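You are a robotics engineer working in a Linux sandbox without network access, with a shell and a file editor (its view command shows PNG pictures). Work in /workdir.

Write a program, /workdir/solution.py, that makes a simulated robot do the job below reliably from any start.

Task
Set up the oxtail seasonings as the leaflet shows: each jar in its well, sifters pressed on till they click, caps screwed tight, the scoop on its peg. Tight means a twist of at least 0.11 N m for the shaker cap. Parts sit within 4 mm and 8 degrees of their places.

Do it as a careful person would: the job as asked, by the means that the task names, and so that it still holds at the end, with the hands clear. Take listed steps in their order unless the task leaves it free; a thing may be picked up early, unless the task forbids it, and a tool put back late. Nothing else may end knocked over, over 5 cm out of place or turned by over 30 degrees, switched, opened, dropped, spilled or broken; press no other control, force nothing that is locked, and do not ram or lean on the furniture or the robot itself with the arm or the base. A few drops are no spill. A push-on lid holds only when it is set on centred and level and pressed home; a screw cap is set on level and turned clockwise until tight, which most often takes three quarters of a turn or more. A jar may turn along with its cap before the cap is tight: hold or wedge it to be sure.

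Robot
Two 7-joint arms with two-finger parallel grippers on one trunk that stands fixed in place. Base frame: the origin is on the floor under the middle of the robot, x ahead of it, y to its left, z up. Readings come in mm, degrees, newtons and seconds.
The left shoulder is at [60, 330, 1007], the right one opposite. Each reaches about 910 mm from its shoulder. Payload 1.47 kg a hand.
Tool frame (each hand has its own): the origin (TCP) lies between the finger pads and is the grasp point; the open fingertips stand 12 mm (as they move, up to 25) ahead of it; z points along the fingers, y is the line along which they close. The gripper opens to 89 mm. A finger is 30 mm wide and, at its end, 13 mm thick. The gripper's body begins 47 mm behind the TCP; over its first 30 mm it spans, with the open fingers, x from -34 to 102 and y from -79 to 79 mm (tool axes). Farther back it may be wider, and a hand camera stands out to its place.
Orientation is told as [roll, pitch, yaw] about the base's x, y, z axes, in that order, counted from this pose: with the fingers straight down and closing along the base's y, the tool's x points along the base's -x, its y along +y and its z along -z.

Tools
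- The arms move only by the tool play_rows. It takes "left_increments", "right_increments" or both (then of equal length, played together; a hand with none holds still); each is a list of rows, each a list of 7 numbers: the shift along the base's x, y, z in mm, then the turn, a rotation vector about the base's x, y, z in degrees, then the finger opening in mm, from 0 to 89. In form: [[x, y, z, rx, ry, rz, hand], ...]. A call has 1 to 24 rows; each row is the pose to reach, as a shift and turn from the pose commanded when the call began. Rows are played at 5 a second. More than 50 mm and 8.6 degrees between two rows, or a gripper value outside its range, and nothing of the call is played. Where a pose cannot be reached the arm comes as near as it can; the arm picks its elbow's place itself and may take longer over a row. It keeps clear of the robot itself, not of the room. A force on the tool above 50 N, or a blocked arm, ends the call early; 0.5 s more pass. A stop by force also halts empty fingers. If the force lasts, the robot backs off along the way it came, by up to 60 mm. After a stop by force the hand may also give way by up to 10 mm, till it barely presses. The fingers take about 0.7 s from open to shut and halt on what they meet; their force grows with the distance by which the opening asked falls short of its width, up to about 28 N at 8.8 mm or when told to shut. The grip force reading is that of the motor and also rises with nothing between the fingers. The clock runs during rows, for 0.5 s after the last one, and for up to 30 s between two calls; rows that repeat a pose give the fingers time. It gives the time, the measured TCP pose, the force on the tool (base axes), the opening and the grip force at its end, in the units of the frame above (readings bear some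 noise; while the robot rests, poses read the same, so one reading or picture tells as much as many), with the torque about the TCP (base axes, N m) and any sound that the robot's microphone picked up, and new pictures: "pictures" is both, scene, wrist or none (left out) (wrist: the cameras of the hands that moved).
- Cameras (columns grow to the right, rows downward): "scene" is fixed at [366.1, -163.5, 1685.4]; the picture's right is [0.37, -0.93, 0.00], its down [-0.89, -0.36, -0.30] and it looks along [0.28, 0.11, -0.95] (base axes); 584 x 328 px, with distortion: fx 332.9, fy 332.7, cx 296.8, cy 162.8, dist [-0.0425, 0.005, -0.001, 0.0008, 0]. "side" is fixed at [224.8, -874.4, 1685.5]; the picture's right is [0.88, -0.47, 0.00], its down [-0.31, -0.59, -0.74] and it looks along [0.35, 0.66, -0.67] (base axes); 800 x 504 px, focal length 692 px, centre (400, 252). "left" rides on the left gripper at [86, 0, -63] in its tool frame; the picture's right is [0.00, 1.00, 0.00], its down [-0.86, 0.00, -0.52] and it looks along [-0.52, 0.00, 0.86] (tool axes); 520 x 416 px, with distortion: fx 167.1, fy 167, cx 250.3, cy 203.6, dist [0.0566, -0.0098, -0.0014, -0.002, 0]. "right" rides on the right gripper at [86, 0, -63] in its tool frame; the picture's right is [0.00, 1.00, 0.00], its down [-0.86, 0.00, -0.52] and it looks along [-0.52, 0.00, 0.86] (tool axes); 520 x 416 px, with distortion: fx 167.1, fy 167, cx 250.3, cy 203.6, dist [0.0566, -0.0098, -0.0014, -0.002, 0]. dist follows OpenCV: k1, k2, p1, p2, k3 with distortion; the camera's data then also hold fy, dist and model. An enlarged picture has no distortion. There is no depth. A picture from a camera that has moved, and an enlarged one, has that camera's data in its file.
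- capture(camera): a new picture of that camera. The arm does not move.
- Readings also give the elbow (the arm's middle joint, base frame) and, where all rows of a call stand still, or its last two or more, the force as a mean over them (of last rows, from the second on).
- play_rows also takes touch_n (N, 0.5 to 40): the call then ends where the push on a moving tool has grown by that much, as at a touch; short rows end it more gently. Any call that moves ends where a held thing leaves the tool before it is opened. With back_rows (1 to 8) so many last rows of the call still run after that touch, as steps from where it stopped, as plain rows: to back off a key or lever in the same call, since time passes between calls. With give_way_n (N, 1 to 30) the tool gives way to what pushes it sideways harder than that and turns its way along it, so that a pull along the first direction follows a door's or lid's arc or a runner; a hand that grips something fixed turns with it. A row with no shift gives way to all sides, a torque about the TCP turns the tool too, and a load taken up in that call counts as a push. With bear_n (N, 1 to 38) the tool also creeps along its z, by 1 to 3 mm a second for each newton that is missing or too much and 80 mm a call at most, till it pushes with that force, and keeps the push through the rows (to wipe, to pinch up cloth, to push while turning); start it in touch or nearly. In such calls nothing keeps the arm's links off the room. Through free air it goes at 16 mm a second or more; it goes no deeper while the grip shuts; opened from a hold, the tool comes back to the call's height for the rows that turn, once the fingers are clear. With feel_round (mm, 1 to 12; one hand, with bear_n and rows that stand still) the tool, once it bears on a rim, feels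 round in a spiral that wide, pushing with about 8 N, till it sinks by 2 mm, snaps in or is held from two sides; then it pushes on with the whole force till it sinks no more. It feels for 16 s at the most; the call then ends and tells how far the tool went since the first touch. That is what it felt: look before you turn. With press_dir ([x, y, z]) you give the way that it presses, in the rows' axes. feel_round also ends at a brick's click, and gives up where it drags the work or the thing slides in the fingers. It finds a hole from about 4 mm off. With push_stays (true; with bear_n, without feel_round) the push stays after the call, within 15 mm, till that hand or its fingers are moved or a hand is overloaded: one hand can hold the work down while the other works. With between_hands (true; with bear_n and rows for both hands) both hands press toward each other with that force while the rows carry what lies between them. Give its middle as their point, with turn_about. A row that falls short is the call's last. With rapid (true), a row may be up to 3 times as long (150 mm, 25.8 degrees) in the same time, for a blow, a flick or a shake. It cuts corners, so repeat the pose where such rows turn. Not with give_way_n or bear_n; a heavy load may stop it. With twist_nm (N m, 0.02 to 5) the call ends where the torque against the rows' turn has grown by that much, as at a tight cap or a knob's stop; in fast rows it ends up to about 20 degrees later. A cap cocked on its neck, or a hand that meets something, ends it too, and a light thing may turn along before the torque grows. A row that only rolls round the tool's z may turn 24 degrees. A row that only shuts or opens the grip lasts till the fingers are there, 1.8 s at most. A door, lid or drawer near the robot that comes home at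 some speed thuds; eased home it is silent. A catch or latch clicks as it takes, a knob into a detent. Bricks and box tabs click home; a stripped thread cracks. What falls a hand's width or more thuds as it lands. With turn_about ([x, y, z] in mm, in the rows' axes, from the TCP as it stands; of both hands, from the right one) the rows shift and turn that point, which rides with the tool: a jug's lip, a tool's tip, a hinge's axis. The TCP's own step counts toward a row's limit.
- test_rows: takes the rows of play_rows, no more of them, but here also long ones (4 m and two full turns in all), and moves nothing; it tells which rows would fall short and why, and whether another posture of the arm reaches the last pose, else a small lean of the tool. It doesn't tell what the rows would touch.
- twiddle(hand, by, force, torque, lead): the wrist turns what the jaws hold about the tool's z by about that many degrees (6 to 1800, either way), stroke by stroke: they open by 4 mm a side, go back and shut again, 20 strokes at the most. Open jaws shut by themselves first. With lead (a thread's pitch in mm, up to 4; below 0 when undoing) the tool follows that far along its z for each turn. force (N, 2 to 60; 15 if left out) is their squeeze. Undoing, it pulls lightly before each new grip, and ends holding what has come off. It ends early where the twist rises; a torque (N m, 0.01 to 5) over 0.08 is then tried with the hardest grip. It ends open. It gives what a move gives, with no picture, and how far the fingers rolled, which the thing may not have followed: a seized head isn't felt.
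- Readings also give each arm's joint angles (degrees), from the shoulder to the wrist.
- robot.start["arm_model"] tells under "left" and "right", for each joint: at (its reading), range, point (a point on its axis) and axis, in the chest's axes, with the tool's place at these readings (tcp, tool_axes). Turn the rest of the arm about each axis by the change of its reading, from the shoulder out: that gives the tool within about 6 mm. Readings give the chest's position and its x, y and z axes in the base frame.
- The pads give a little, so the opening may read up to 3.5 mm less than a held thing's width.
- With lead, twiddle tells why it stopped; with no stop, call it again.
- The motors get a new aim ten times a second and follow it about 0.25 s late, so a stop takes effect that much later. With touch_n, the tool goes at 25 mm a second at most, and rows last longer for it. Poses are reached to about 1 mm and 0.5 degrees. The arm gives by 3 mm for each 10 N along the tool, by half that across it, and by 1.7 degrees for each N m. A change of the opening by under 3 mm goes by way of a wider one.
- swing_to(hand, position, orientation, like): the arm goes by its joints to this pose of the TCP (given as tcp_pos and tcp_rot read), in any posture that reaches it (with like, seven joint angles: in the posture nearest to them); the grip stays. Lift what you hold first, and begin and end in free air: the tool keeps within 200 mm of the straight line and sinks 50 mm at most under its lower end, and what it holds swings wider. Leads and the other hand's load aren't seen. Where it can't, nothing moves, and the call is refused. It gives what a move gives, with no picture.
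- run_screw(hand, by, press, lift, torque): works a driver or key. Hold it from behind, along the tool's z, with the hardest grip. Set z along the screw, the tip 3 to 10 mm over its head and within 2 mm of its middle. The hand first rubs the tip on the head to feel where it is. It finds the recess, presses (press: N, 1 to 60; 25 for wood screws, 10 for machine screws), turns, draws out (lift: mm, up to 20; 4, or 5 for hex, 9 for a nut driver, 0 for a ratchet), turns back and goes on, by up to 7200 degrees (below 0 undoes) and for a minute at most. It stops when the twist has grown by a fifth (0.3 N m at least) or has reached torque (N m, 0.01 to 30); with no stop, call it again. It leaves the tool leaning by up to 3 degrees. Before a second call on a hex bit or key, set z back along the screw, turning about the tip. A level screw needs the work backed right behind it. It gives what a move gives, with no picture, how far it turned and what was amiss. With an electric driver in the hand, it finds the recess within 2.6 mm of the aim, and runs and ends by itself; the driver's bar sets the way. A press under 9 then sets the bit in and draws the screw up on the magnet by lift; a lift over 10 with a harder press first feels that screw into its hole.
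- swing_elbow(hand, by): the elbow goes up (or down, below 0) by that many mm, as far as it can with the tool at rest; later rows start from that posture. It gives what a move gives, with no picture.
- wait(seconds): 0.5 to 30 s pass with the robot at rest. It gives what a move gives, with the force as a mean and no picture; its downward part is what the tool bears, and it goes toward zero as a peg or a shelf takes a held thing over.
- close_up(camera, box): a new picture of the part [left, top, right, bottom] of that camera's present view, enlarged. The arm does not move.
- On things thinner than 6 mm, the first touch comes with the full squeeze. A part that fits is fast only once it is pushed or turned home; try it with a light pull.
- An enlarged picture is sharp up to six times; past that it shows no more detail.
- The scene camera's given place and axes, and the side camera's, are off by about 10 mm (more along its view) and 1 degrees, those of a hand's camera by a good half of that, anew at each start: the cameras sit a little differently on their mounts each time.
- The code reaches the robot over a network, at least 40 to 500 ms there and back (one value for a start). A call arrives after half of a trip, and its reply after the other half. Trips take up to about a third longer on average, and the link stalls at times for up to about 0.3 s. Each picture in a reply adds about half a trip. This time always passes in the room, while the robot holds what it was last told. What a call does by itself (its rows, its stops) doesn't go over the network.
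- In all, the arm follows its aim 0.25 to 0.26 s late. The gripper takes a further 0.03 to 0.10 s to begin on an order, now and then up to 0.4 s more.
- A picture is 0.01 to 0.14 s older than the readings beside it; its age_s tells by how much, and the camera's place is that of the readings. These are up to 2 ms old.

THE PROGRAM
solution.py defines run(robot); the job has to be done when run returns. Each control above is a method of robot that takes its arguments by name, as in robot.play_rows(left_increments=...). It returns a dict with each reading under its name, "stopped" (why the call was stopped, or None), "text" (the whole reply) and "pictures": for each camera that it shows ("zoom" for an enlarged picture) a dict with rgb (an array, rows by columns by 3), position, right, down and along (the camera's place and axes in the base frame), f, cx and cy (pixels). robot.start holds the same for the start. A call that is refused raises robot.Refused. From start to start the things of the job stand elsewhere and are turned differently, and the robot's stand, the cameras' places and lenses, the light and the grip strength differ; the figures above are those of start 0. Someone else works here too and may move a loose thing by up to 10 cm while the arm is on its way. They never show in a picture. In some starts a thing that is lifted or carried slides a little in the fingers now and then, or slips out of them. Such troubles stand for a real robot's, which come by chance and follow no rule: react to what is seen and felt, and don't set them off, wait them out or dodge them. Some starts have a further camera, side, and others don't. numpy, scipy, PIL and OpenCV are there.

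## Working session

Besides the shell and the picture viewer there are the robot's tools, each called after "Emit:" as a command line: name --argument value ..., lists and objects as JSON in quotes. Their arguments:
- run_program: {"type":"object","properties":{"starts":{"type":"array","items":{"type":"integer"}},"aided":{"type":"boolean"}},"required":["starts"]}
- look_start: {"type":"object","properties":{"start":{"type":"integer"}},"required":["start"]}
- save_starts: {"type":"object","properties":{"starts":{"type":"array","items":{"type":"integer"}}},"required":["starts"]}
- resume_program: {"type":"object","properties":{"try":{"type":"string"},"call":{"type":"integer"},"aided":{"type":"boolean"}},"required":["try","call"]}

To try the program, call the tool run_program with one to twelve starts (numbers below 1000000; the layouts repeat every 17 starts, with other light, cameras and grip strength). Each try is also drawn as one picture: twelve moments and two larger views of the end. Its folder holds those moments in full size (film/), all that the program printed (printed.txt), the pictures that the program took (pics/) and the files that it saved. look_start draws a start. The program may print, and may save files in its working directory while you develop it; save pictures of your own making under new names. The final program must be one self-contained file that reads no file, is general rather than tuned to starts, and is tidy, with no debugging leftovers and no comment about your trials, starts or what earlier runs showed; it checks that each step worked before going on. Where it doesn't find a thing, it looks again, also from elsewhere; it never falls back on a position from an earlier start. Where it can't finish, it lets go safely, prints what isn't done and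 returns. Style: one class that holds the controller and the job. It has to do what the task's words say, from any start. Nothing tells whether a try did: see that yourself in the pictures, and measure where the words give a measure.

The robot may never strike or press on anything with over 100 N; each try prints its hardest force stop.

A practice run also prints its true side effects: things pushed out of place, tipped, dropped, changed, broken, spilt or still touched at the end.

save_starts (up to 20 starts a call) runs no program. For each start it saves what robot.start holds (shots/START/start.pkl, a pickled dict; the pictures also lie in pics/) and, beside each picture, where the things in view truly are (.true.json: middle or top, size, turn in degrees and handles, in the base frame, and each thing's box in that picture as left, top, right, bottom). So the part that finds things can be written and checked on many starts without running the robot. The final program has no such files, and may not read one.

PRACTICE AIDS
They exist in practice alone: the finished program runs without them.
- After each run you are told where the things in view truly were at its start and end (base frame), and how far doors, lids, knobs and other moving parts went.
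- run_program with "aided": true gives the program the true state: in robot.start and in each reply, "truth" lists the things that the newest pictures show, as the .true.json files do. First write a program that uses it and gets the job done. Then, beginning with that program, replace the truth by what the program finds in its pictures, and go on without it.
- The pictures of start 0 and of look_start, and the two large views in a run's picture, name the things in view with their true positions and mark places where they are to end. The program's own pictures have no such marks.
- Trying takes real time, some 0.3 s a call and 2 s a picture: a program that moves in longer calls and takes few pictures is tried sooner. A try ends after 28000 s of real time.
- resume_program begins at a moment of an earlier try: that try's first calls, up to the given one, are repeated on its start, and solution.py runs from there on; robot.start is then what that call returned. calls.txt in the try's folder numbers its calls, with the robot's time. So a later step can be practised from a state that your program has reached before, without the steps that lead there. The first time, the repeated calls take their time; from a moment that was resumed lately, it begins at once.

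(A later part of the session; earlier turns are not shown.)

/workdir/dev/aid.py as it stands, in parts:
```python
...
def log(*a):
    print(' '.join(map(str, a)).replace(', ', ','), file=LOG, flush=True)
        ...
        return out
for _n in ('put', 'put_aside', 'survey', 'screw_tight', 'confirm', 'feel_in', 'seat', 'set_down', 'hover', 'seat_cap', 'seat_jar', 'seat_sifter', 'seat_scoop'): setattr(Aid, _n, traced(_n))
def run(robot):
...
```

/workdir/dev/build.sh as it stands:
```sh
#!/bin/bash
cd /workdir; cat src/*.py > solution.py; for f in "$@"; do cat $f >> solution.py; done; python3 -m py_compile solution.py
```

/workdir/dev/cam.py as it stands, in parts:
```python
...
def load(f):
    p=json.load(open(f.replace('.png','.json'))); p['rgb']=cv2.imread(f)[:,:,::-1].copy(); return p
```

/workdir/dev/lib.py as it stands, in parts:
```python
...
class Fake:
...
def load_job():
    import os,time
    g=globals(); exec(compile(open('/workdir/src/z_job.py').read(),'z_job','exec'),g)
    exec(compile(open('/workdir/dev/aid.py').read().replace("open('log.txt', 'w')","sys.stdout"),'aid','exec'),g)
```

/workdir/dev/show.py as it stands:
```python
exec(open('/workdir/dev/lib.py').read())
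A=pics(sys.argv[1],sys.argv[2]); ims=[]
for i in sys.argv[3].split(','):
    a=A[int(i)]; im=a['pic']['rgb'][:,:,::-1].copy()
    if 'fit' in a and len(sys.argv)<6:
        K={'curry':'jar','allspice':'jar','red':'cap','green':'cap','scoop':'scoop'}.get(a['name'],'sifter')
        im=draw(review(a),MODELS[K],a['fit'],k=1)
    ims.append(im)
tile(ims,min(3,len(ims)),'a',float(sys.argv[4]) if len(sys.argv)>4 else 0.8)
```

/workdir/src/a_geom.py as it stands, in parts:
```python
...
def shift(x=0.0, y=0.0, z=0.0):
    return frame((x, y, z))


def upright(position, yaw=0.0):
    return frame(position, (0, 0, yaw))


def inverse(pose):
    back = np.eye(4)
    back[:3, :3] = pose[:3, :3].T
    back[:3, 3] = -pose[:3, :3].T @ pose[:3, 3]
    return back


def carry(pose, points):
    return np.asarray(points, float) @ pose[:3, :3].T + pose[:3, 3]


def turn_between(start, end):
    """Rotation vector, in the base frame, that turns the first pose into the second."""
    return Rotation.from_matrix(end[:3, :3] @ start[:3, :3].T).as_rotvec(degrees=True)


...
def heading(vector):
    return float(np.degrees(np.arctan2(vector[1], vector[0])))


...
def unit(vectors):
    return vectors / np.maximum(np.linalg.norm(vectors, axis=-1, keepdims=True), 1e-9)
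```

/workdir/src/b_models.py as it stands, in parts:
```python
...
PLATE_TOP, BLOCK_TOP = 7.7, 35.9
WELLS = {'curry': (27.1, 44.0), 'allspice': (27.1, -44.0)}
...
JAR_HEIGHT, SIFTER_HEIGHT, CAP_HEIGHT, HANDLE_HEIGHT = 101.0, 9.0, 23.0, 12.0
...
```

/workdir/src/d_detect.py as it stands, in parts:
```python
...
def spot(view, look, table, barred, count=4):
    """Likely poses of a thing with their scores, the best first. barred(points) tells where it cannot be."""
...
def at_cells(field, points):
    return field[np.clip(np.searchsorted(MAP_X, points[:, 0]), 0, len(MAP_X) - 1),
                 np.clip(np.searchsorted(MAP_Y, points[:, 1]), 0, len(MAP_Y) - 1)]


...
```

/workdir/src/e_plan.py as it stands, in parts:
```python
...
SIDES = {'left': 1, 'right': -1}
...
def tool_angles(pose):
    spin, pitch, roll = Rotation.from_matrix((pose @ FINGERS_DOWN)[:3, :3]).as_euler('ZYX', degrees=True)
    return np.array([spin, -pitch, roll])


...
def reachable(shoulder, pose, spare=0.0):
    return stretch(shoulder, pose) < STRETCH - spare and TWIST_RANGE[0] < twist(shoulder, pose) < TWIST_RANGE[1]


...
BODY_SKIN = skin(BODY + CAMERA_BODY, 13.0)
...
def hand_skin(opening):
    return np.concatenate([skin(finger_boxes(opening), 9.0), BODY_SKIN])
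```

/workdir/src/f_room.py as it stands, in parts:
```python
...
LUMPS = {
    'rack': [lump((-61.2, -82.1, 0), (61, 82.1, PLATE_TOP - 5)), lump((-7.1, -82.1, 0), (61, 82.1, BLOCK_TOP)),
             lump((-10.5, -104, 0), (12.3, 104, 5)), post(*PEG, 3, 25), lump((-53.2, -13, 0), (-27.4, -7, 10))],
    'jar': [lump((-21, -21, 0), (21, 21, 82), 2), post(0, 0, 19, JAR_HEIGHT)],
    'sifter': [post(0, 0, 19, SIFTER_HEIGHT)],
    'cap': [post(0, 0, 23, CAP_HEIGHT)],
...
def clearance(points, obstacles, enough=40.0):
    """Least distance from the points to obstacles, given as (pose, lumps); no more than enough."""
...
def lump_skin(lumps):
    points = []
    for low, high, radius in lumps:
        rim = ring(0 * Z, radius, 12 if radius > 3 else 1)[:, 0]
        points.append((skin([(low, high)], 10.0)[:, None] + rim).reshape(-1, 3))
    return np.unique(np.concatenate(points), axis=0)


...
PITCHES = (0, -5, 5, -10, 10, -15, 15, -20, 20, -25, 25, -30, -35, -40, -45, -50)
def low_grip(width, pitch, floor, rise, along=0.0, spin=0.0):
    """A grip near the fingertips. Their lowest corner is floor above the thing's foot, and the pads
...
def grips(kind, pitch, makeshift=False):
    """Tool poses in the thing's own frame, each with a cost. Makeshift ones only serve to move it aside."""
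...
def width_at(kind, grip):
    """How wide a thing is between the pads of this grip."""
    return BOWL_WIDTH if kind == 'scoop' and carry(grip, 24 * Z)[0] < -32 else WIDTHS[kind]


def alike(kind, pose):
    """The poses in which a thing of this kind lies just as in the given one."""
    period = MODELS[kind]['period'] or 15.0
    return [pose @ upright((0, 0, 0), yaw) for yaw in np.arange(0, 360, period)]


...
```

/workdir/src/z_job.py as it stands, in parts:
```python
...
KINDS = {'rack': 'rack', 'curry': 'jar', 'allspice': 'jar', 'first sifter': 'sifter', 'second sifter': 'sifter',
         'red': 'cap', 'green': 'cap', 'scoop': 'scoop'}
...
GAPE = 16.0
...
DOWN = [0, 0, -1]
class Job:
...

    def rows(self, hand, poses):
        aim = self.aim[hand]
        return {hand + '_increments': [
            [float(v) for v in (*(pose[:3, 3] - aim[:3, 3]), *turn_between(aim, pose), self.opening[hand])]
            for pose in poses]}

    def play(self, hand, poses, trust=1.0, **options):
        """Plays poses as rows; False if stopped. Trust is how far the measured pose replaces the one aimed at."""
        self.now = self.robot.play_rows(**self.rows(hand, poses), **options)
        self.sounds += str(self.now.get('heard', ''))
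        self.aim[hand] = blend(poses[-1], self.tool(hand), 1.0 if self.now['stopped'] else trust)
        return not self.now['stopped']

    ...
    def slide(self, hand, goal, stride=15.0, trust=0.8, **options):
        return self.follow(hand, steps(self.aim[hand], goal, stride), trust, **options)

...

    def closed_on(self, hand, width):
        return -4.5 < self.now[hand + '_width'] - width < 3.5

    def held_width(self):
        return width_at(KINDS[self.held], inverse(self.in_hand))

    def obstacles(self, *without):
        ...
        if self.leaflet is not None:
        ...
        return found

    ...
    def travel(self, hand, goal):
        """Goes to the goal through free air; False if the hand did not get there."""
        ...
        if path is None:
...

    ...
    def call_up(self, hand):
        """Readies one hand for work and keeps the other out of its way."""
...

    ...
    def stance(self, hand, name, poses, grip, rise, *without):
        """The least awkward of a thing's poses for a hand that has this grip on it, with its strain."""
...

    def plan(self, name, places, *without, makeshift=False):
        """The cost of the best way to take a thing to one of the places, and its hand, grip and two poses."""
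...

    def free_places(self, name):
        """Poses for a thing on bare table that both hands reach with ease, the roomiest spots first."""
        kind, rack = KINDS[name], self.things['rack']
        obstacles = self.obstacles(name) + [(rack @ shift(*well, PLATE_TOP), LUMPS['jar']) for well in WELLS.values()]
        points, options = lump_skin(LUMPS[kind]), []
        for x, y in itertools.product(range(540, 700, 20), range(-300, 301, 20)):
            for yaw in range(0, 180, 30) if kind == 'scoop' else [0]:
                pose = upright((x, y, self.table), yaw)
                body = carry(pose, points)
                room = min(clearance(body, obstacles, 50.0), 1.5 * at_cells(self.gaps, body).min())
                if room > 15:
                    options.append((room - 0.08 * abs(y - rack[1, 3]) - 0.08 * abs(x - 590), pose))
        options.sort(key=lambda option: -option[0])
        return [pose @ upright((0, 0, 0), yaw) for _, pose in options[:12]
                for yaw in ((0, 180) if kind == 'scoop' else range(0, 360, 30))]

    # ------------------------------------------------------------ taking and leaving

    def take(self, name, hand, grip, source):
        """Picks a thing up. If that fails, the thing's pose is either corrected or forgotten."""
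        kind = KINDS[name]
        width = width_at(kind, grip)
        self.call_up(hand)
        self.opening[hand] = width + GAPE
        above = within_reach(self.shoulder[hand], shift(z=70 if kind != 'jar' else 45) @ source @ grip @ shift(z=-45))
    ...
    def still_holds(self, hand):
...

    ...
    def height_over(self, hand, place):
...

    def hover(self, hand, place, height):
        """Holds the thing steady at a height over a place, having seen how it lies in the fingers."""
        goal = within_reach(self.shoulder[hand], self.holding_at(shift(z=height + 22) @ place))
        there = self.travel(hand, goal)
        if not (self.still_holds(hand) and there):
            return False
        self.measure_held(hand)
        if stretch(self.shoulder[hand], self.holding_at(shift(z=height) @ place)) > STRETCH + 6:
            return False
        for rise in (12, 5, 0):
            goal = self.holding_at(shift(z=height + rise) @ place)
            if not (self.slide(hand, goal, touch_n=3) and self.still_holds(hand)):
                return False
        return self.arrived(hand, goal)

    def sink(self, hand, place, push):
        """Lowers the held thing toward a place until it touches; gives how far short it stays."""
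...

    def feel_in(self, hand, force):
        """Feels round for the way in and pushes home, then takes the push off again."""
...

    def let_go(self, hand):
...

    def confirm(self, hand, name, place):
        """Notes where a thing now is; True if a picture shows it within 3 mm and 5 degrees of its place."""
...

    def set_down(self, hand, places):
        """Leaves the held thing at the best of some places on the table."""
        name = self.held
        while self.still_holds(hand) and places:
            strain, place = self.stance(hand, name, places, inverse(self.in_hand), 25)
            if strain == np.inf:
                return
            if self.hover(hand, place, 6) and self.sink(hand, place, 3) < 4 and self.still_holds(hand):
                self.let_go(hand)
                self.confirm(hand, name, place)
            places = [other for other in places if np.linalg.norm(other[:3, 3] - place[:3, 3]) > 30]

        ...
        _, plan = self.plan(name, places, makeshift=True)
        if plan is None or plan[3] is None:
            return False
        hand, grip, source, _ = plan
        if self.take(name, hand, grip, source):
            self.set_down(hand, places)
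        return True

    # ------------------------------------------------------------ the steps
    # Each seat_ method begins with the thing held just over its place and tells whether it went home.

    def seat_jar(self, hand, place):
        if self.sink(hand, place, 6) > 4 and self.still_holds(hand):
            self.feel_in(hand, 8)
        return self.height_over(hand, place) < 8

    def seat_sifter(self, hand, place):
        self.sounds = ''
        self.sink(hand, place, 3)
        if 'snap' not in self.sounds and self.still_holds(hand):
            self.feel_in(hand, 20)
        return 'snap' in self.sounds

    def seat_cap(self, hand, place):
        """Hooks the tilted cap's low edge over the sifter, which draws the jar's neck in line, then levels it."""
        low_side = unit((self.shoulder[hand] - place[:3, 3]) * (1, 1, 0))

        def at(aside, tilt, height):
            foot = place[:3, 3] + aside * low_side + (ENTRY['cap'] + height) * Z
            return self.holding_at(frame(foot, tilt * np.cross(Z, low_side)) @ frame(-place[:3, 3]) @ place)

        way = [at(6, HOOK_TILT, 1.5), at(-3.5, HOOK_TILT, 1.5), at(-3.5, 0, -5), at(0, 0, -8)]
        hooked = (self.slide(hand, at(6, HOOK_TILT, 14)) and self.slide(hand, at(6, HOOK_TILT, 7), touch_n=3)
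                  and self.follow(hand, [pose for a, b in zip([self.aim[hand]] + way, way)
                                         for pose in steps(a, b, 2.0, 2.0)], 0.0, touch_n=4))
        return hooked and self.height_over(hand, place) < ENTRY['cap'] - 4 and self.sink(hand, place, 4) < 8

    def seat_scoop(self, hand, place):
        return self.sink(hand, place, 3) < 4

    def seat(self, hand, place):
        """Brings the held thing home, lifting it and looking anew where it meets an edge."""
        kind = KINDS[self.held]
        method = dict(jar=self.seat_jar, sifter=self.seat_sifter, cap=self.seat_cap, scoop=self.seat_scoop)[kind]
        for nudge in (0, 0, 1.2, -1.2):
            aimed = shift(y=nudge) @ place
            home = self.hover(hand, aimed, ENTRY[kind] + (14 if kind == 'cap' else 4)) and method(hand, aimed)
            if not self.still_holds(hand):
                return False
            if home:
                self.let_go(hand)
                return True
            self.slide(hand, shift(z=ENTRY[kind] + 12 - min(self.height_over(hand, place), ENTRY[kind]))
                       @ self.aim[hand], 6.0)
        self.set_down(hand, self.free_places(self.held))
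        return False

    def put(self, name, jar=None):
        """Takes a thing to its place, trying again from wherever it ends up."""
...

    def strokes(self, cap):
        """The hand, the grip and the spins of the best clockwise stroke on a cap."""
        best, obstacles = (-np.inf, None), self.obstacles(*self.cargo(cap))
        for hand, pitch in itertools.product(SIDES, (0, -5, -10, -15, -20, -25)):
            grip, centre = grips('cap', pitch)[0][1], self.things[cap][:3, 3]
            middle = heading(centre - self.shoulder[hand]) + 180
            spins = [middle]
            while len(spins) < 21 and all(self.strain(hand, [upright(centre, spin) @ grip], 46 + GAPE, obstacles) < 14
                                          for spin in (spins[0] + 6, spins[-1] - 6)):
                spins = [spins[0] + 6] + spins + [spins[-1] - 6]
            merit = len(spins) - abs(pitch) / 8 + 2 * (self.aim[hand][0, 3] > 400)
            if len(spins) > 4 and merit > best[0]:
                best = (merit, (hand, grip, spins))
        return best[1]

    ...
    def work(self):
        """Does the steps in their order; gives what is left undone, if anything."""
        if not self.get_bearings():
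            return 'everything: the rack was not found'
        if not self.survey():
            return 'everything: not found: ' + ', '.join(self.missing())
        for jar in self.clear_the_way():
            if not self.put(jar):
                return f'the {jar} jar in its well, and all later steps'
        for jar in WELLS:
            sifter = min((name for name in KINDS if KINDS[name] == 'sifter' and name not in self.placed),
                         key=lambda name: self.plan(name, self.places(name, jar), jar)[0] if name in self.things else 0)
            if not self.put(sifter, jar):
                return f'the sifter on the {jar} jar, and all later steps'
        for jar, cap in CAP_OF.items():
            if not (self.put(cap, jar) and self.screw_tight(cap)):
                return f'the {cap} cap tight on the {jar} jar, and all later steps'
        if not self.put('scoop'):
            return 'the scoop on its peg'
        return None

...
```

```bash
cd /workdir; cat > dev/l.sh <<'E'
#!/bin/bash
# l.sh RUN START FROM_CALL LINES : compact log from a call on
f=$(ls -d /workdir/runs/$1_start$2 | tail -1)
sed -n "/[#@]$3\b/,\$p" $f/log.txt | head -$4 | sed -E "s/ j\[[^]]*\]//; s/ T\[[^]]*\]//; s/the force on the tool changed by as much/TOUCH/; s/\{'touch_n': ([0-9]+)\}/t\1/; s/\{'bear_n': ([0-9]+)[^}]*\}/bear\1/; s/\.0\b//g" | cut -c1-210
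E
chmod +x dev/l.sh; dev/l.sh 024 4 93 36; dev/l.sh 024 5 102 22; python3 dev/show.py 024 4 29,30,32 0.9
```

```text
>put second sifter curry @93
>take second sifter left [45,-5,0] [2.1,0,26.6] @93
  . 212s #95 l n20  at[641.7,-9.2,915.2] a[68,-5,0] e[-0.3,0,-0.1,0.3] F[0.4,0.7,-1] w54.5 
  . 214s #96 l n7  at[625.7,-26.9,880.5] a[45,-5,0] e[-0.6,-1.4,-0.2,0.3] F[0.1,-0.2,-0.5] w54.5 
  p28 examine left second sifter 1.00 moved [0.7,0.3,0] off[0.7,0.6,-0.3] yaw-0 tilt0/0 
  . 219s #98 l n7 t4 at[627.7,-24.4,813.7] a[45,-5,0] e[0.5,0.6,0,0.4] F[-0.3,-0.2,-0.1] w54.5 
  p29 examine left second sifter 1.00 moved [0.2,-0.1,0] off[0.9,0.5,-0.3] yaw-0 tilt0/0 
  . 222s #100 l n4 t4 at[624.7,-26.9,785.6] a[45,-5,0] e[-0.9,-0.1,-0.2,0.4] F[-0.1,0.2,0] w54.5 
  . 224s #101 l n4 t4 at[624.3,-28.2,770.2] a[45,-5,0] e[-0.1,-0.2,0.3,0.3] F[0,0.1,-0.1] w54.5 
  . 226s #102 l n3 t4 at[624.7,-28.2,765.8] a[45,-5,0] e[0.3,-0.2,-0.1,0.4] F[0.3,-0.2,-0.5] w54.5 
  . 228s #103 l n3  at[624.3,-27.9,765.9] a[45,-5,0] e[-0.2,0.2,0,0.4] F[0.2,-0.2,0.5] w36.9 
  . 230s #104 l n5  at[625.2,-26.8,791.1] a[45,-5,0] e[0.7,1.3,0.2,0.5] F[0.1,0.2,0] w36.9 
>seat left [722,155,842] @104
>hover left [722,155,842] 10.5 @104
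  . 234s #106 l n17  at[722,157,901.1] a[105,-5,0] e[0.3,-0.4,0.2,0.4] F[0,0,-0.4] w36.9 
  p30 held True 0.62 [2,1.2,0.4] free 0.94 [-1.3,1.2,5.9] 1 prior off[1.5,1.4,-5] yaw-0 tilt0/1 now off[0.7,-0.3,1] yaw-0 tilt1/1
  . 238s #108 l n4 t3 at[721.7,159.4,884.7] a[106,-6,0] e[-0.6,0.2,-0.2,0.4] F[0,-0.3,-0.2] w36.9 
  . 239s #109 l n3 t3 at[723,159.7,878.3] a[106,-6,0] e[0.7,0.5,0.4,0.3] F[0,0,-0.4] w36.9 
  . 241s #110 l n3 t3 at[722.2,159.3,873.6] a[105,-6,-1] e[-0.1,0.1,0.7,0.5] F[-0.3,-0.1,0] w36.9 
>seat_sifter left [722,155,842] @110
  ! 242s #111 l n7 t3 at[722,159.6,871.6] a[105,-6,-1] e[-0.3,0.4,16.2,0.5] F[-0.3,0.2,-0.1] w36.9 TOUCH
>feel_in left 20 @111
  ! 260s #112 l n3 bear20 at[725.6,156.6,865.8] a[102,-6,-1] e[3.6,-3,-5.8,3] F[-2.3,-0.9,7.8] w36.9   first touch=[4.3,-1.5,0.7]
  . 262s #113 l n3  at[725.1,158.5,865.9] a[102,-6,-1] e[-0.5,1.9,-4.2,0.3] F[-1.2,-1,1.9] w36.9 
<seat_sifter False
  . 264s #114 l n5  at[725.2,158.2,880.3] a[102,-6,-1] e[0.1,-0.3,-0.6,0.1] F[-0.1,0.1,-1.6] w36.9 
>hover left [722,155,842] 10.5 @114
  . 266s #116 l n4  at[722.5,159.2,895.7] a[105,-6,0] e[0.2,0,0.8,0.1] F[-0.3,0.1,-0.8] w36.9 
  p31 held True 0.94 [0,0,0] free 0.94 [0,0,0] 0 prior off[1.2,-0.2,0] yaw0 tilt0/1 now off[1.2,-0.2,0] yaw0 tilt0/1
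  . 269s #118 l n3 t3 at[722.4,158.2,884.9] a[105,-6,0] e[0.1,-1,-0.1,0.1] F[-0.1,0.3,0] w36.9 
  . 270s #119 l n3 t3 at[721.4,159.7,877.9] a[105,-6,0] e[-0.9,0.5,-0.1,0.1] F[0.1,-0.3,-0.1] w36.9 
  . 272s #120 l n3 t3 at[722.6,158.8,872.5] a[105,-6,0] e[0.3,-0.4,-0.5,0.5] F[0,0.1,0.4] w36.9 
>seat_sifter left [722,155,842] @120
  ! 273s #121 l n7 t3 at[722.5,159.1,872.4] a[105,-6,0] e[0.2,-0.1,16.9,0.4] F[-0.7,0.5,0.3] w36.9 TOUCH
>feel_in left 20 @121
  ! 278s #122 l n3 bear20 at[721.6,159.1,864.6] a[105,-9,2] e[-0.9,0,-7.8,3.6] F[-2.1,0.1,10.2] w36.4 it sank and bears again,or is held from  first touch=[-1,0.3,-7.6]
  . 211s #102 l n3 t4 at[751.9,240.6,765.3] a[120,-5,0] e[0.2,0.8,-0.2,0.2] F[0.2,0,-0.1] w54.4 
  . 213s #103 l n3  at[752,240.6,765.7] a[120,-5,0] e[0.2,0.5,0.3,0.1] F[-0.2,0.3,1.4] w37.1 
  . 214s #104 l n5  at[750.9,240.9,790] a[120,-5,0] e[-0.9,0.8,-0.4,0.1] F[-0.3,-0.4,0.3] w37.1 
>seat left [722,155,841] @104
>hover left [722,155,841] 10.5 @104
  . 218s #106 l n10  at[719.8,158.7,900.2] a[105,-5,0] e[-2,0.7,-0.5,0.1] F[0,0.1,-0.3] w36.4 
  p30 held True 0.37 [-2.2,0.5,-0.3] free 0.96 [-0.5,0.3,5.8] 0 prior off[1.1,0.4,-5.8] yaw0 tilt0/1 now off[0.9,-0.1,0] yaw-0 tilt0/1
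  . 220s #108 l n4 t3 at[724.3,157.9,886.7] a[105,-5,0] e[2.3,-0.5,1.8,0.3] F[-0.1,0.3,0] w36.4 
  . 222s #109 l n3 t3 at[723,158.8,878] a[105,-5,0] e[1,0.4,0.1,0.3] F[0,-0.2,-0.3] w36.4 
  . 223s #110 l n3 t3 at[721.6,158.1,873.2] a[105,-4,0] e[-0.4,-0.3,0.3,0.3] F[0,0.1,-0.2] w36.4 
>seat_sifter left [722,155,841] @110
  ! 225s #111 l n7 t3 at[722.3,157.5,870.4] a[105,-4,0] e[0.3,-0.9,15,0.3] F[-0.6,-0.4,-0.1] w36.4 TOUCH
>feel_in left 20 @111
  ! 228s #112 l n3 bear20 at[721.4,157.3,864.6] a[105,-5,1] e[-0.9,-0.2,-5.8,1] F[-3.1,0.6,8.1] w36.4 it sank and bears again,or is held from  first touch=[-1,-0.1,-5.8]
<seat_sifter False
  . 230s #113 l n5  at[722.2,157,880.3] a[105,-5,1] e[0.8,-0.3,-0.6,0.3] F[0.2,0.1,-0.3] w36.4 
>hover left [722,155,841] 10.5 @113
  . 232s #115 l n4  at[722.4,158.6,894.3] a[105,-5,0] e[0.4,0.2,-0.6,0.2] F[-0.2,0.1,-0.2] w36.4 
  p31 held True 0.96 [-0.1,0,0.1] free 0.97 [0.4,0,-0.6] 2 prior off[1.2,0.4,-0.2] yaw-0 tilt0/1 now off[1.2,0.3,-0.2] yaw-0 tilt0/1
  . 234s #117 l n3 t3 at[722.4,158.1,885] a[105,-5,0] e[0.4,-0.4,0.1,0.1] F[0.2,-0.2,-0.2] w36.4 
  . 236s #118 l n3 t3 at[722.3,158.4,878] a[105,-5,0] e[0.3,-0.1,0.1,0.4] F[-0.1,0.2,0] w36.4 
  . 237s #119 l n3 t3 at[721.8,158.7,873.6] a[105,-4,0] e[-0.2,0.2,0.7,0.4] F[0,-0.1,0.2] w36.4 
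```

View /workdir/tmp/a.png

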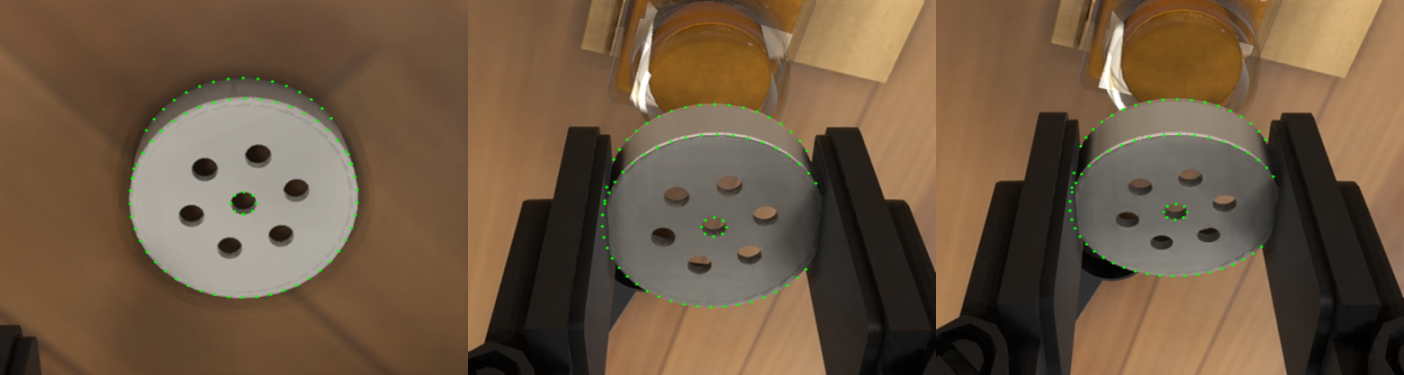

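```bash
cd /workdir
cat >> dev/lib.py <<'E'
def state(run,start,key=None,call=None):
    S=pickle.load(open(sorted(glob.glob(f'/workdir/runs/{run}_start{start}/states.pkl'))[-1],'rb'))
    k=[k for k in S if k[0]==key and (call is None or k[1]==call)][0]
    j=Job(Fake(int(start)%17 if int(start)>56 else int(start))); j.__dict__.update(S[k][0]); return j,S[k][1]
E
cat > tmp/t.py <<'E'
exec(open('/workdir/dev/lib.py').read()); load_job()
j,a=state('024',1,'put_aside')
print(j.leaflet[:3,3],heading(j.leaflet[:3,0]), j.things['scoop'][:3,3], heading(j.things['scoop'][:3,0]))
print(j.plan('scoop',None,makeshift=True)[0], len(j.free_places('scoop')))
for hand in SIDES:
  for pitch in (-10,-20,-30,-40,-50):
    for c,g in grips('scoop',pitch,True):
        t=j.things['scoop']@g; poses=[t,shift(z=25)@t,t@shift(z=-30),t@shift(z=-60)]
        if all(reachable(j.shoulder[hand],p) for p in poses):
            pts=np.concatenate([carry(p,hand_skin(width_at('scoop',g)+GAPE)) for p in poses])
            print(hand,tool_angles(t).round(),g[:3,3].round(),[round(clearance(pts,[o])) for o in j.obstacles('scoop') if clearance(pts,[o])<40], round(carry(t,BODY_SKIN)[:,2].min()-740))
import matplotlib
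E
python3 tmp/t.py 2>&1 | head -50; cat dev/ev_plan.py | head -30
```

```text
[885.   87.  739.8] -4.5 [803.04 -16.46 739.8 ] -65.1419045383566
29.7117930822536 24
left [127. -20.  -0.] [-56.  -1.  31.] [-13] 67
left [139. -20.  -0.] [-55.  -2.  31.] [-10] 67
left [115. -30.  -0.] [-57.   0.  32.] [-14] 61
left [127. -30.  -0.] [-56.  -1.  32.] [-13] 61
left [139. -30.  -0.] [-56.  -2.  32.] [-10] 61
left [115. -40.  -0.] [-20.   0.  32.] [6] 53
left [115. -40.  -0.] [-59.   0.  31.] [-15] 53
left [103. -40.  -0.] [-59.   2.  31.] [-15] 53
left [127. -40.  -0.] [-59.  -2.  31.] [-13] 53
left [139. -40.  -0.] [-59.  -4.  31.] [-11] 53
left [115. -50.  -0.] [-24.   0.  31.] [2] 39
left [115. -50.  -0.] [-63.   0.  30.] [-16] 39
left [103. -50.  -0.] [-63.   3.  30.] [-15] 39
left [127. -50.  -0.] [-63.  -3.  30.] [-14] 39
left [139. -50.  -0.] [-62.  -5.  30.] [-13, 38] 39
Traceback (most recent call last):
  File "/workdir/tmp/t.py", line 12, in <module>
    import matplotlib
ModuleNotFoundError: No module named 'matplotlib'
exec(open('/workdir/dev/lib.py').read()); load_job()
exec(open('/workdir/dev/ev_spot.py').read().split('\n',1)[1].split("if __name__")[0])
R=pickle.load(open('tmp/racks.pkl','rb'))
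for s in range(17):
    j=Job(Fake(s)); rk,lf,d=R[s]; j.things={'rack':upright((694,rk[1,3]+d[1],740))}; j.leaflet=shift(*d)@lf
    si=['first sifter','second sifter']; ca=['red','green']
    for t in truth(s):
        n={'square curry jar':'curry','square allspice jar':'allspice','measuring scoop':'scoop'}.get(t['name']) or (si.pop() if t['name']=='sifter' and si else ca.pop() if t['name']=='shaker cap' and ca else None)
        if n: j.things[n]=upright((*t['centre'][:2],740),t['yaw'])
    out=[]; t0=time.time()
    def aside(name):
        c,p=j.plan(name,j.free_places(name),makeshift=True)
        if p is None or p[3] is None: out.append(f'!!NOASIDE {name}'); return False
        j.things[name]=p[3]; out.append(f'aside {name[:5]} {c:.0f} {p[3][:2,3]}'); return True
    j.put_aside=aside; j.survey=lambda:1
    if j.missing(): print(s,'missing',j.missing()); continue
    for name,jar in [(n,None) for n in j.clear_the_way()]+[('first sifter','curry'),('second sifter','allspice'),('red','curry'),('green','allspice'),('scoop',None)]:
        c,p=j.plan(name,j.places(name,jar),*j.cargo(jar))
        if p is None: aside(name); c,p=j.plan(name,j.places(name,jar),*j.cargo(jar))
        if p is None: out.append(f'!!FAIL {name}'); j.things[name]=j.places(name,jar)[0]
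        else: out.append(f'{name[:3]} {p[0][0]}{tool_angles(p[1])[1]:.0f}:{c:.0f}{(round(p[1][0,3]),round(tool_angles(p[3]@p[1])[2])) if name=="scoop" else ""}'); j.things[name]=p[3]
        j.placed.add(name)
        if KINDS[name]=='cap': h,g,sp=j.strokes(name); out.append(f'({h[0]}{tool_angles(g)[1]:.0f},{len(sp)})')
    print(s,' '.join(out),f'{time.time()-t0:.0f}s')
```

```bash
cd /workdir; cat > dev/ed.py <<'E'
class Ed:
    def __init__(s,p): s.p='/workdir/'+p; s.s=open(s.p).read()
    def rep(s,a,b):
        assert s.s.count(a)==1,(s.s.count(a),a); s.s=s.s.replace(a,b); s.save()
    def between(s,a,b,new):
        i=s.s.index(a); j=s.s.index(b,i); s.s=s.s[:i]+new+s.s[j:]; s.save()
    def save(s): open(s.p,'w').write(s.s)
E
python3 - <<'E'
exec(open('/workdir/dev/ed.py').read())
e=Ed('src/z_job.py')
e.between("    def rows(self, hand, poses):","    def play(",'''    def rows(self, hand, poses):
        aim, turn, rows = self.aim[hand], np.zeros(3), []
        for pose in poses:
            short = turn_between(aim, pose)
            turn = min((short, short - 360 * unit(short)), key=lambda way: np.linalg.norm(way - turn))
            rows.append([float(v) for v in (*(pose[:3, 3] - aim[:3, 3]), *turn, self.opening[hand])])
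        return {hand + '_increments': rows}

''')
e.between("    def free_places(self, name):","    # ------------------------------------------------------------ taking",'''    def free_place(self, name, hand, grip, shunned=()):
        """A pose for a thing on bare table, roomy and easy to reach with this grip on it; None if there is none."""
        kind, rack = KINDS[name], self.things['rack']
        obstacles = self.obstacles(name) + [(rack @ shift(*well, PLATE_TOP), LUMPS['jar']) for well in WELLS.values()]
        points, spots = lump_skin(LUMPS[kind]), []
        for x, y in itertools.product(range(540, 700, 20), range(-300, 401, 20)):
            for yaw in range(0, 180, 30) if kind == 'scoop' else [0]:
                pose = upright((x, y, self.table), yaw)
                body = carry(pose, points)
                room = min(clearance(body, obstacles, 50.0), 1.5 * at_cells(self.gaps, body).min())
                if room > 12 and all(np.linalg.norm(pose[:3, 3] - other[:3, 3]) > 30 for other in shunned):
                    spots.append((0.08 * abs(y - rack[1, 3]) + 0.08 * abs(x - 590) - room, pose))
        best = (np.inf, None)
        for cost, pose in sorted(spots, key=lambda spot: spot[0]):
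            if cost + 3 < best[0]:
                turns = [pose @ upright((0, 0, 0), yaw) for yaw in range(0, 360, 180 if kind == 'scoop' else 30)]
                strain, place = self.stance(hand, name, turns, grip, 25)
                best = min(best, (cost + strain, place), key=lambda option: option[0])
        return best[1]

''')
e.between("    def set_down(self, hand, places):","    # ------------------------------------------------------------ the steps",'''    def set_down(self, hand):
        """Leaves the held thing on a free spot of the table."""
        name, tried = self.held, []
        while self.still_holds(hand) and len(tried) < 4:
            place = self.free_place(name, hand, inverse(self.in_hand), tried)
            if place is None:
                return
            if (self.hover(hand, place, 6 + self.overhang()) and self.sink(hand, place, 3) < 4 + self.overhang()
                    and self.still_holds(hand)):
                self.let_go(hand)
                self.confirm(hand, name, place)
            tried.append(place)

    def put_aside(self, name):
        """Moves a thing to a free spot from which it can be taken better."""
        _, plan = self.plan(name, None, makeshift=True)
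        if plan is None or self.free_place(name, *plan[:2]) is None:
            return False
        if self.take(name, *plan[:3]):
            self.set_down(plan[0])
        return True

''')
e.rep("        self.set_down(hand, self.free_places(self.held))\n","        self.set_down(hand)\n")
e.rep('''    def hover(self, hand, place, height):''','''    def overhang(self):
        """How far the fingertips stand out below the held thing's foot."""
        return max(0.0, -carry(inverse(self.in_hand), hand_skin(self.held_width()))[:, 2].min())

    def hover(self, hand, place, height):''')
e.between("    def seat_sifter(self, hand, place):","    def seat_cap(",'''    def seat_sifter(self, hand, place):
        self.sounds = ''
        self.sink(hand, place, 3)
        if not self.clicked() and self.still_holds(hand):
            self.feel_in(hand, 20)
        return self.clicked() or self.height_over(hand, place) < 3.5

''')
e.rep("        return self.sink(hand, place, 3) < 4\n\n    def seat(","        return self.sink(hand, place, 3) < 4 + self.overhang()\n\n    def seat(")
e.rep("    def closed_on(",'''    def clicked(self):
        return 'snap' in self.sounds

    def closed_on(''')
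e.rep("    def strokes(self, cap):",'''    def press_on(self, sifter):
        """Presses a sifter that sits on its neck with the shut fingertips, unless it has clicked already."""
        if self.clicked():
            return True
        top = self.things[sifter] @ shift(z=SIFTER_HEIGHT)
        options = [(abs(pitch) / 3 + strain, hand, pose @ grip)
                   for hand, pitch in itertools.product(SIDES, PITCHES) for grip in [low_grip(0, pitch, 0, 0)]
                   for strain, pose in [self.stance(hand, sifter, alike('sifter', top), grip, 25, *self.placed)]]
        cost, hand, touching = min(options, key=lambda option: option[0])
        self.call_up(hand)
        self.opening[hand] = 0.0
        if cost == np.inf or not self.travel(hand, shift(z=25) @ touching):
            return False
        self.slide(hand, shift(z=10) @ touching)
        self.slide(hand, shift(z=-5) @ touching, 3.0, touch_n=3)
        for force in (15, 30):
            if not self.clicked():
                self.play(hand, [self.aim[hand]] * 10, bear_n=force, press_dir=DOWN)
        self.slide(hand, shift(z=60) @ touching)
        self.slide(hand, shift(z=70) @ touching)
        return self.clicked()

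    def strokes(self, cap):''')
e.rep("            if not self.put(sifter, jar):","            if not (self.put(sifter, jar) and self.press_on(sifter)):")
a=Ed('dev/aid.py'); a.rep("'set_down', 'hover'","'set_down', 'press_on', 'hover'")
E
cat > tmp/t.py <<'E'
exec(open('/workdir/dev/lib.py').read()); load_job()
j,a=state('024',1,'put_aside')
t=time.time(); c,p=j.plan('scoop',None,makeshift=True); print(time.time()-t); q=j.free_place('scoop',*p[:2]); print(time.time()-t,q[:3,3],heading(q[:3,0]))
j,a=state('024',5,'set_down'); print(j.overhang())
t=time.time(); q=j.free_place(j.held,'left',inverse(j.in_hand)); print(time.time()-t,q[:3,3],heading(q[:3,0]))
E
python3 tmp/t.py; dev/build.sh dev/aid.py; dev/l.sh 024 1 150 22 | grep -A12 "seat_cap" | head -12
```

```text
0.34453797340393066
2.8067193031311035 [ 640.  -220.   739.8] -90.00000000000003
4.276912064669606
0.22675037384033203 [560.    40.   738.98] 59.99999999999999
>seat_cap left [721,104,835] @158
  . 343s #159 l n5  at[707.1,107.9,892.3] a[-180,-19,5] e[-0.1,0.7,-0.1,0.2] F[0.1,0,0.1] w46.1 
  . 344s #160 l n3 t3 at[707.3,106.6,886.5] a[-180,-19,5] e[0.1,-0.6,1.1,0.2] F[0.1,-0.1,-0.2] w46.1 
  . 350s #161 l n22 t4 at[719.7,104,871.5] a[180,-5,0] e[0,1,-0.1,0.3] F[-0.4,-0.2,-0.1] w46.1 
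  ! 351s #162 l n6 t4 at[719.4,103.8,864.2] a[180,-5,0] e[-0.3,0.8,8.1,0.2] F[-0.2,0.5,-0.8] w46.1 TOUCH
  . 353s #163 l n3  at[719.4,103.8,864.2] a[180,-5,0] e[0,0,0,0] F[-0.2,0.2,0] w57.8 
  . 355s #164 l n6  at[714.9,103.9,923.1] a[180,-5,0] e[0.4,0.1,-0.9,0] F[0,0,0] w57.8 
>confirm left red [721,104,835] @164
  p39 examine left red 0.79 moved [1.1,0,0] off[0,0.2,-0.4] yaw-0 tilt0/0 
>screw_tight red @165
  . 359s #167 l n10  at[723.7,104,913.8] a[-139,0,0] e[1.6,-0.2,1.4,0.5] F[0.4,0.3,0.1] w60.2 
  . 361s #168 l n4  at[721.1,104,886.8] a[-139,0,0] e[-1,-0.2,-0.6,0.2] F[0.4,-0.2,-0.2] w60.2 
```

Emit:
run_program --starts '[1,2,4,5,6,7]' --aided true

```text
start 1: the program ran to its end; ended at 722 s after 325 calls; force stops 0; side effects: none; picture: runs/025_start1/film.png
truly, at the start (base frame, mm): square curry jar middle [575.0, 53.0, 790.0], turned 82.0 degrees; square allspice jar middle [606.0, 275.0, 790.0], turned 136.0 degrees; measuring scoop middle [802.0, -16.0, 749.0], turned -65.0 degrees; sifter middle [565.0, 166.0, 744.0], turned -21.0 degrees; shaker cap middle [612.0, -79.0, 751.0], turned -174.0 degrees; sifter middle [553.0, -155.0, 744.0], turned -39.0 degrees; shaker cap middle [699.0, 227.0, 751.0], turned -120.0 degrees; large curried oxtail piece middle [586.0, -424.0, 761.0], turned 131.0 degrees; large curried oxtail piece middle [654.0, -425.0, 761.0], turned -70.0 degrees
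truly, at the end (base frame, mm): square curry jar middle [721.0, 104.0, 798.0], turned 178.0 degrees; square allspice jar middle [720.0, 16.0, 798.0], turned 180.0 degrees; measuring scoop middle [654.0, 59.0, 757.0], turned -90.0 degrees; sifter middle [720.0, 16.0, 847.0], turned 101.0 degrees; shaker cap middle [721.0, 104.0, 843.0], turned 139.0 degrees; sifter middle [721.0, 104.0, 847.0], turned 100.0 degrees; shaker cap middle [720.0, 16.0, 843.0], turned 75.0 degrees; small curried oxtail piece middle [583.0, -498.0, 761.0], turned -70.0 degrees; large curried oxtail piece middle [587.0, -575.0, 761.0], turned 64.0 degrees; large curried oxtail piece middle [586.0, -424.0, 761.0], turned 131.0 degrees; butcher tray middle [620.0, -500.0, 747.0], turned -90.0 degrees; large curried oxtail piece middle [654.0, -500.0, 761.0], turned -3.0 degrees
All steps are done.

start 2: the program ran to its end; ended at 627 s after 309 calls; force stops 0; side effects: none; picture: runs/025_start2/film.png
truly, at the start (base frame, mm): square curry jar middle [638.0, 242.0, 790.0], turned -121.0 degrees; square allspice jar middle [728.0, 268.0, 790.0], turned -13.0 degrees; measuring scoop middle [570.0, 51.0, 749.0], turned -86.0 degrees; sifter middle [859.0, -173.0, 744.0], turned -180.0 degrees; shaker cap middle [697.0, -313.0, 751.0], turned 64.0 degrees; sifter middle [605.0, -255.0, 744.0], turned -84.0 degrees; shaker cap middle [571.0, -115.0, 751.0], turned 92.0 degrees; pepper sauce pot middle [595.0, 690.0, 756.0], turned -90.0 degrees; large curried oxtail piece middle [586.0, -424.0, 761.0], turned 131.0 degrees
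truly, at the end (base frame, mm): square curry jar middle [721.0, 105.0, 798.0], turned -92.0 degrees; square allspice jar middle [722.0, 17.0, 798.0], turned 89.0 degrees; measuring scoop middle [654.0, 60.0, 757.0], turned -90.0 degrees; sifter middle [722.0, 17.0, 847.0], turned -150.0 degrees; shaker cap middle [721.0, 105.0, 843.0], turned 2.0 degrees; sifter middle [721.0, 105.0, 847.0], turned 48.0 degrees; shaker cap middle [722.0, 17.0, 843.0], turned 16.0 degrees; small curried oxtail piece middle [583.0, -498.0, 761.0], turned -70.0 degrees; large curried oxtail piece middle [587.0, -575.0, 761.0], turned 64.0 degrees; large curried oxtail piece middle [586.0, -424.0, 761.0], turned 131.0 degrees; butcher tray middle [620.0, -500.0, 747.0], turned -90.0 degrees; large curried oxtail piece middle [654.0, -500.0, 761.0], turned -3.0 degrees
All steps are done.

start 4: the program ran to its end; ended at 658 s after 283 calls; force stops 0; side effects: none; picture: runs/025_start4/film.png
truly, at the start (base frame, mm): square curry jar middle [575.0, 50.0, 790.0], turned -106.0 degrees; square allspice jar middle [613.0, 331.0, 790.0], turned -137.0 degrees; measuring scoop middle [716.0, 354.0, 749.0], turned 79.0 degrees; sifter middle [622.0, -30.0, 744.0], turned 30.0 degrees; shaker cap middle [718.0, -124.0, 751.0], turned 89.0 degrees; sifter middle [717.0, -39.0, 744.0], turned 171.0 degrees; shaker cap middle [653.0, -139.0, 751.0], turned 179.0 degrees; large curried oxtail piece middle [586.0, -374.0, 761.0], turned 131.0 degrees; large curried oxtail piece middle [654.0, -375.0, 761.0], turned -70.0 degrees; small curried oxtail piece middle [583.0, -448.0, 761.0], turned -70.0 degrees
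truly, at the end (base frame, mm): square curry jar middle [721.0, 154.0, 798.0], turned -92.0 degrees; square allspice jar middle [721.0, 66.0, 798.0], turned -92.0 degrees; measuring scoop middle [653.0, 110.0, 757.0], turned -89.0 degrees; sifter middle [721.0, 154.0, 847.0], turned 88.0 degrees; shaker cap middle [721.0, 154.0, 843.0], turned -168.0 degrees; sifter middle [721.0, 66.0, 847.0], turned -144.0 degrees; shaker cap middle [721.0, 66.0, 843.0], turned 57.0 degrees; large curried oxtail piece middle [587.0, -525.0, 761.0], turned 64.0 degrees; small curried oxtail piece middle [583.0, -448.0, 761.0], turned -70.0 degrees; large curried oxtail piece middle [586.0, -374.0, 761.0], turned 131.0 degrees; butcher tray middle [620.0, -450.0, 747.0], turned -90.0 degrees
All steps are done.

start 5: the program ran to its end; ended at 688 s after 314 calls; force stops 0; side effects: none; picture: runs/025_start5/film.png
truly, at the start (base frame, mm): square curry jar middle [578.0, 267.0, 790.0], turned 60.0 degrees; square allspice jar middle [826.0, 186.0, 790.0], turned 25.0 degrees; measuring scoop middle [710.0, -76.0, 749.0], turned 93.0 degrees; sifter middle [752.0, 237.0, 744.0], turned 104.0 degrees; shaker cap middle [560.0, 141.0, 751.0], turned -161.0 degrees; sifter middle [831.0, -59.0, 744.0], turned -4.0 degrees; shaker cap middle [607.0, -147.0, 751.0], turned 150.0 degrees; large curried oxtail piece middle [586.0, -374.0, 761.0], turned 131.0 degrees; large curried oxtail piece middle [654.0, -375.0, 761.0], turned -70.0 degrees; small curried oxtail piece middle [583.0, -448.0, 761.0], turned -70.0 degrees
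truly, at the end (base frame, mm): square curry jar middle [721.0, 154.0, 798.0], turned -1.0 degrees; square allspice jar middle [721.0, 66.0, 798.0], turned -91.0 degrees; measuring scoop middle [654.0, 110.0, 757.0], turned -91.0 degrees; sifter middle [721.0, 154.0, 847.0], turned 88.0 degrees; shaker cap middle [721.0, 154.0, 843.0], turned 63.0 degrees; sifter middle [721.0, 66.0, 847.0], turned -21.0 degrees; shaker cap middle [721.0, 66.0, 843.0], turned -14.0 degrees; large curried oxtail piece middle [587.0, -525.0, 761.0], turned 64.0 degrees; small curried oxtail piece middle [583.0, -448.0, 761.0], turned -70.0 degrees; large curried oxtail piece middle [586.0, -374.0, 761.0], turned 131.0 degrees; butcher tray middle [620.0, -450.0, 747.0], turned -90.0 degrees
All steps are done.

start 6: the program ran to its end; ended at 785 s after 378 calls; force stops 0; side effects: none; picture: runs/025_start6/film.png
truly, at the start (base frame, mm): square curry jar middle [581.0, 219.0, 790.0], turned 47.0 degrees; square allspice jar middle [695.0, 183.0, 790.0], turned 84.0 degrees; measuring scoop middle [563.0, -21.0, 749.0], turned -71.0 degrees; sifter middle [838.0, -49.0, 744.0], turned 9.0 degrees; shaker cap middle [729.0, -322.0, 751.0], turned -120.0 degrees; sifter middle [557.0, -194.0, 744.0], turned 80.0 degrees; shaker cap middle [717.0, -221.0, 751.0], turned 17.0 degrees; large curried oxtail piece middle [586.0, -474.0, 761.0], turned 131.0 degrees
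truly, at the end (base frame, mm): square curry jar middle [721.0, 54.0, 798.0], turned 89.0 degrees; square allspice jar middle [721.0, -33.0, 798.0], turned 179.0 degrees; measuring scoop middle [653.0, 9.0, 757.0], turned -89.0 degrees; sifter middle [721.0, 54.0, 847.0], turned -134.0 degrees; shaker cap middle [721.0, 54.0, 843.0], turned 148.0 degrees; sifter middle [721.0, -33.0, 847.0], turned 169.0 degrees; shaker cap middle [721.0, -33.0, 843.0], turned -73.0 degrees; large curried oxtail piece middle [586.0, -474.0, 761.0], turned 131.0 degrees; small curried oxtail piece middle [583.0, -548.0, 761.0], turned -70.0 degrees; large curried oxtail piece middle [587.0, -625.0, 761.0], turned 64.0 degrees; pepper sauce pot middle [595.0, 640.0, 756.0], turned -90.0 degrees; butcher tray middle [620.0, -550.0, 747.0], turned -90.0 degrees; large curried oxtail piece middle [654.0, -475.0, 761.0], turned -70.0 degrees
All steps are done.

start 7: the program ran to its end; ended at 666 s after 330 calls; force stops 0; side effects: none; picture: runs/025_start7/film.png
truly, at the start (base frame, mm): square curry jar middle [563.0, 152.0, 790.0], turned -49.0 degrees; square allspice jar middle [738.0, 171.0, 790.0], turned -103.0 degrees; measuring scoop middle [825.0, -59.0, 749.0], turned -76.0 degrees; sifter middle [584.0, 5.0, 744.0], turned 84.0 degrees; shaker cap middle [627.0, -218.0, 751.0], turned 83.0 degrees; sifter middle [680.0, -396.0, 744.0], turned -34.0 degrees; shaker cap middle [733.0, -213.0, 751.0], turned 173.0 degrees; small curried oxtail piece middle [583.0, -598.0, 761.0], turned -70.0 degrees; large curried oxtail piece middle [587.0, -675.0, 761.0], turned 64.0 degrees; large curried oxtail piece middle [587.0, -524.0, 761.0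], turned 131.0 degrees; butcher tray middle [620.0, -600.0, 747.0], turned -90.0 degrees; large curried oxtail piece middle [654.0, -600.0, 761.0], turned -3.0 degrees; small curried oxtail piece middle [654.0, -676.0, 761.0], turned -3.0 degrees; large curried oxtail piece middle [654.0, -525.0, 761.0], turned -70.0 degrees
truly, at the end (base frame, mm): square curry jar middle [721.0, 4.0, 798.0], turned -1.0 degrees; square allspice jar middle [721.0, -84.0, 798.0], turned -91.0 degrees; measuring scoop middle [654.0, -40.0, 757.0], turned -90.0 degrees; sifter middle [721.0, -84.0, 847.0], turned 126.0 degrees; shaker cap middle [721.0, 4.0, 843.0], turned -9.0 degrees; sifter middle [721.0, 4.0, 847.0], turned 70.0 degrees; shaker cap middle [721.0, -84.0, 843.0], turned 112.0 degrees; large curried oxtail piece middle [587.0, -524.0, 761.0], turned 131.0 degrees; small curried oxtail piece middle [583.0, -598.0, 761.0], turned -70.0 degrees; pepper sauce pot middle [595.0, 590.0, 756.0], turned -90.0 degrees; large curried oxtail piece middle [587.0, -675.0, 761.0], turned 64.0 degrees; butcher tray middle [620.0, -600.0, 747.0], turned -90.0 degrees; large curried oxtail piece middle [654.0, -525.0, 761.0], turned -70.0 degrees
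All steps are done.
```

```bash
cd /workdir; python3 dev/sum.py 025
```

```text
== 1 All steps are done.
  [] swing; swing
  [scoop@53] >put_aside; >set_down
  [curry@74] >feel_in
  [allspice@95] p30 held 0.58/0.84 [1.2,-1.4,0.3] 0; >feel_in
  [first sifter curry@116] >feel_in; p38 held 0.34/0.92 [4.4,-1.2,4.4] 20; >feel_in
  [second sifter allspice@160] >feel_in
== 2 All steps are done.
  [] swing
  [allspice@73] >feel_in
  [first sifter allspice@121] swing; <take False; >survey
  [scoop@285] p55 held 0.77/0.88 [2.1,-1.0,1.8] 2
== 4 All steps are done.
  [] swing
  [curry@51] >feel_in
  [allspice@72] >feel_in
  [second sifter curry@94] p30 held 0.75/0.94 [-1.4,1.1,4.4] 1; >feel_in
  [first sifter allspice@116] >feel_in
== 5 All steps are done.
  [] swing; swing
  [allspice@52] p22 held 0.37/0.88 [2.3,0.6,0.2] 0; >feel_in
  [curry@75] swing; >feel_in
  [first sifter curry@100] >feel_in
  [second sifter allspice@121] p34 held 0.85/0.96 [2.0,0.1,0.0] 5; >feel_in
  [scoop@260] >put_aside; >set_down; swing
== 6 All steps are done.
  [] swing
  [first sifter@54] >put_aside; >set_down
  [curry@76] swing; >feel_in
  [allspice@101] >feel_in
  [first sifter curry@124] >feel_in
  [red curry@173] swing
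  [scoop@298] swing; >set_down; <seat False
== 7 All steps are done.
  [scoop@55] >put_aside; >set_down
  [curry@76] swing; >feel_in
  [allspice@101] >feel_in
  [first sifter curry@122] <take False; >survey; >feel_in
  [second sifter allspice@172] >feel_in
```

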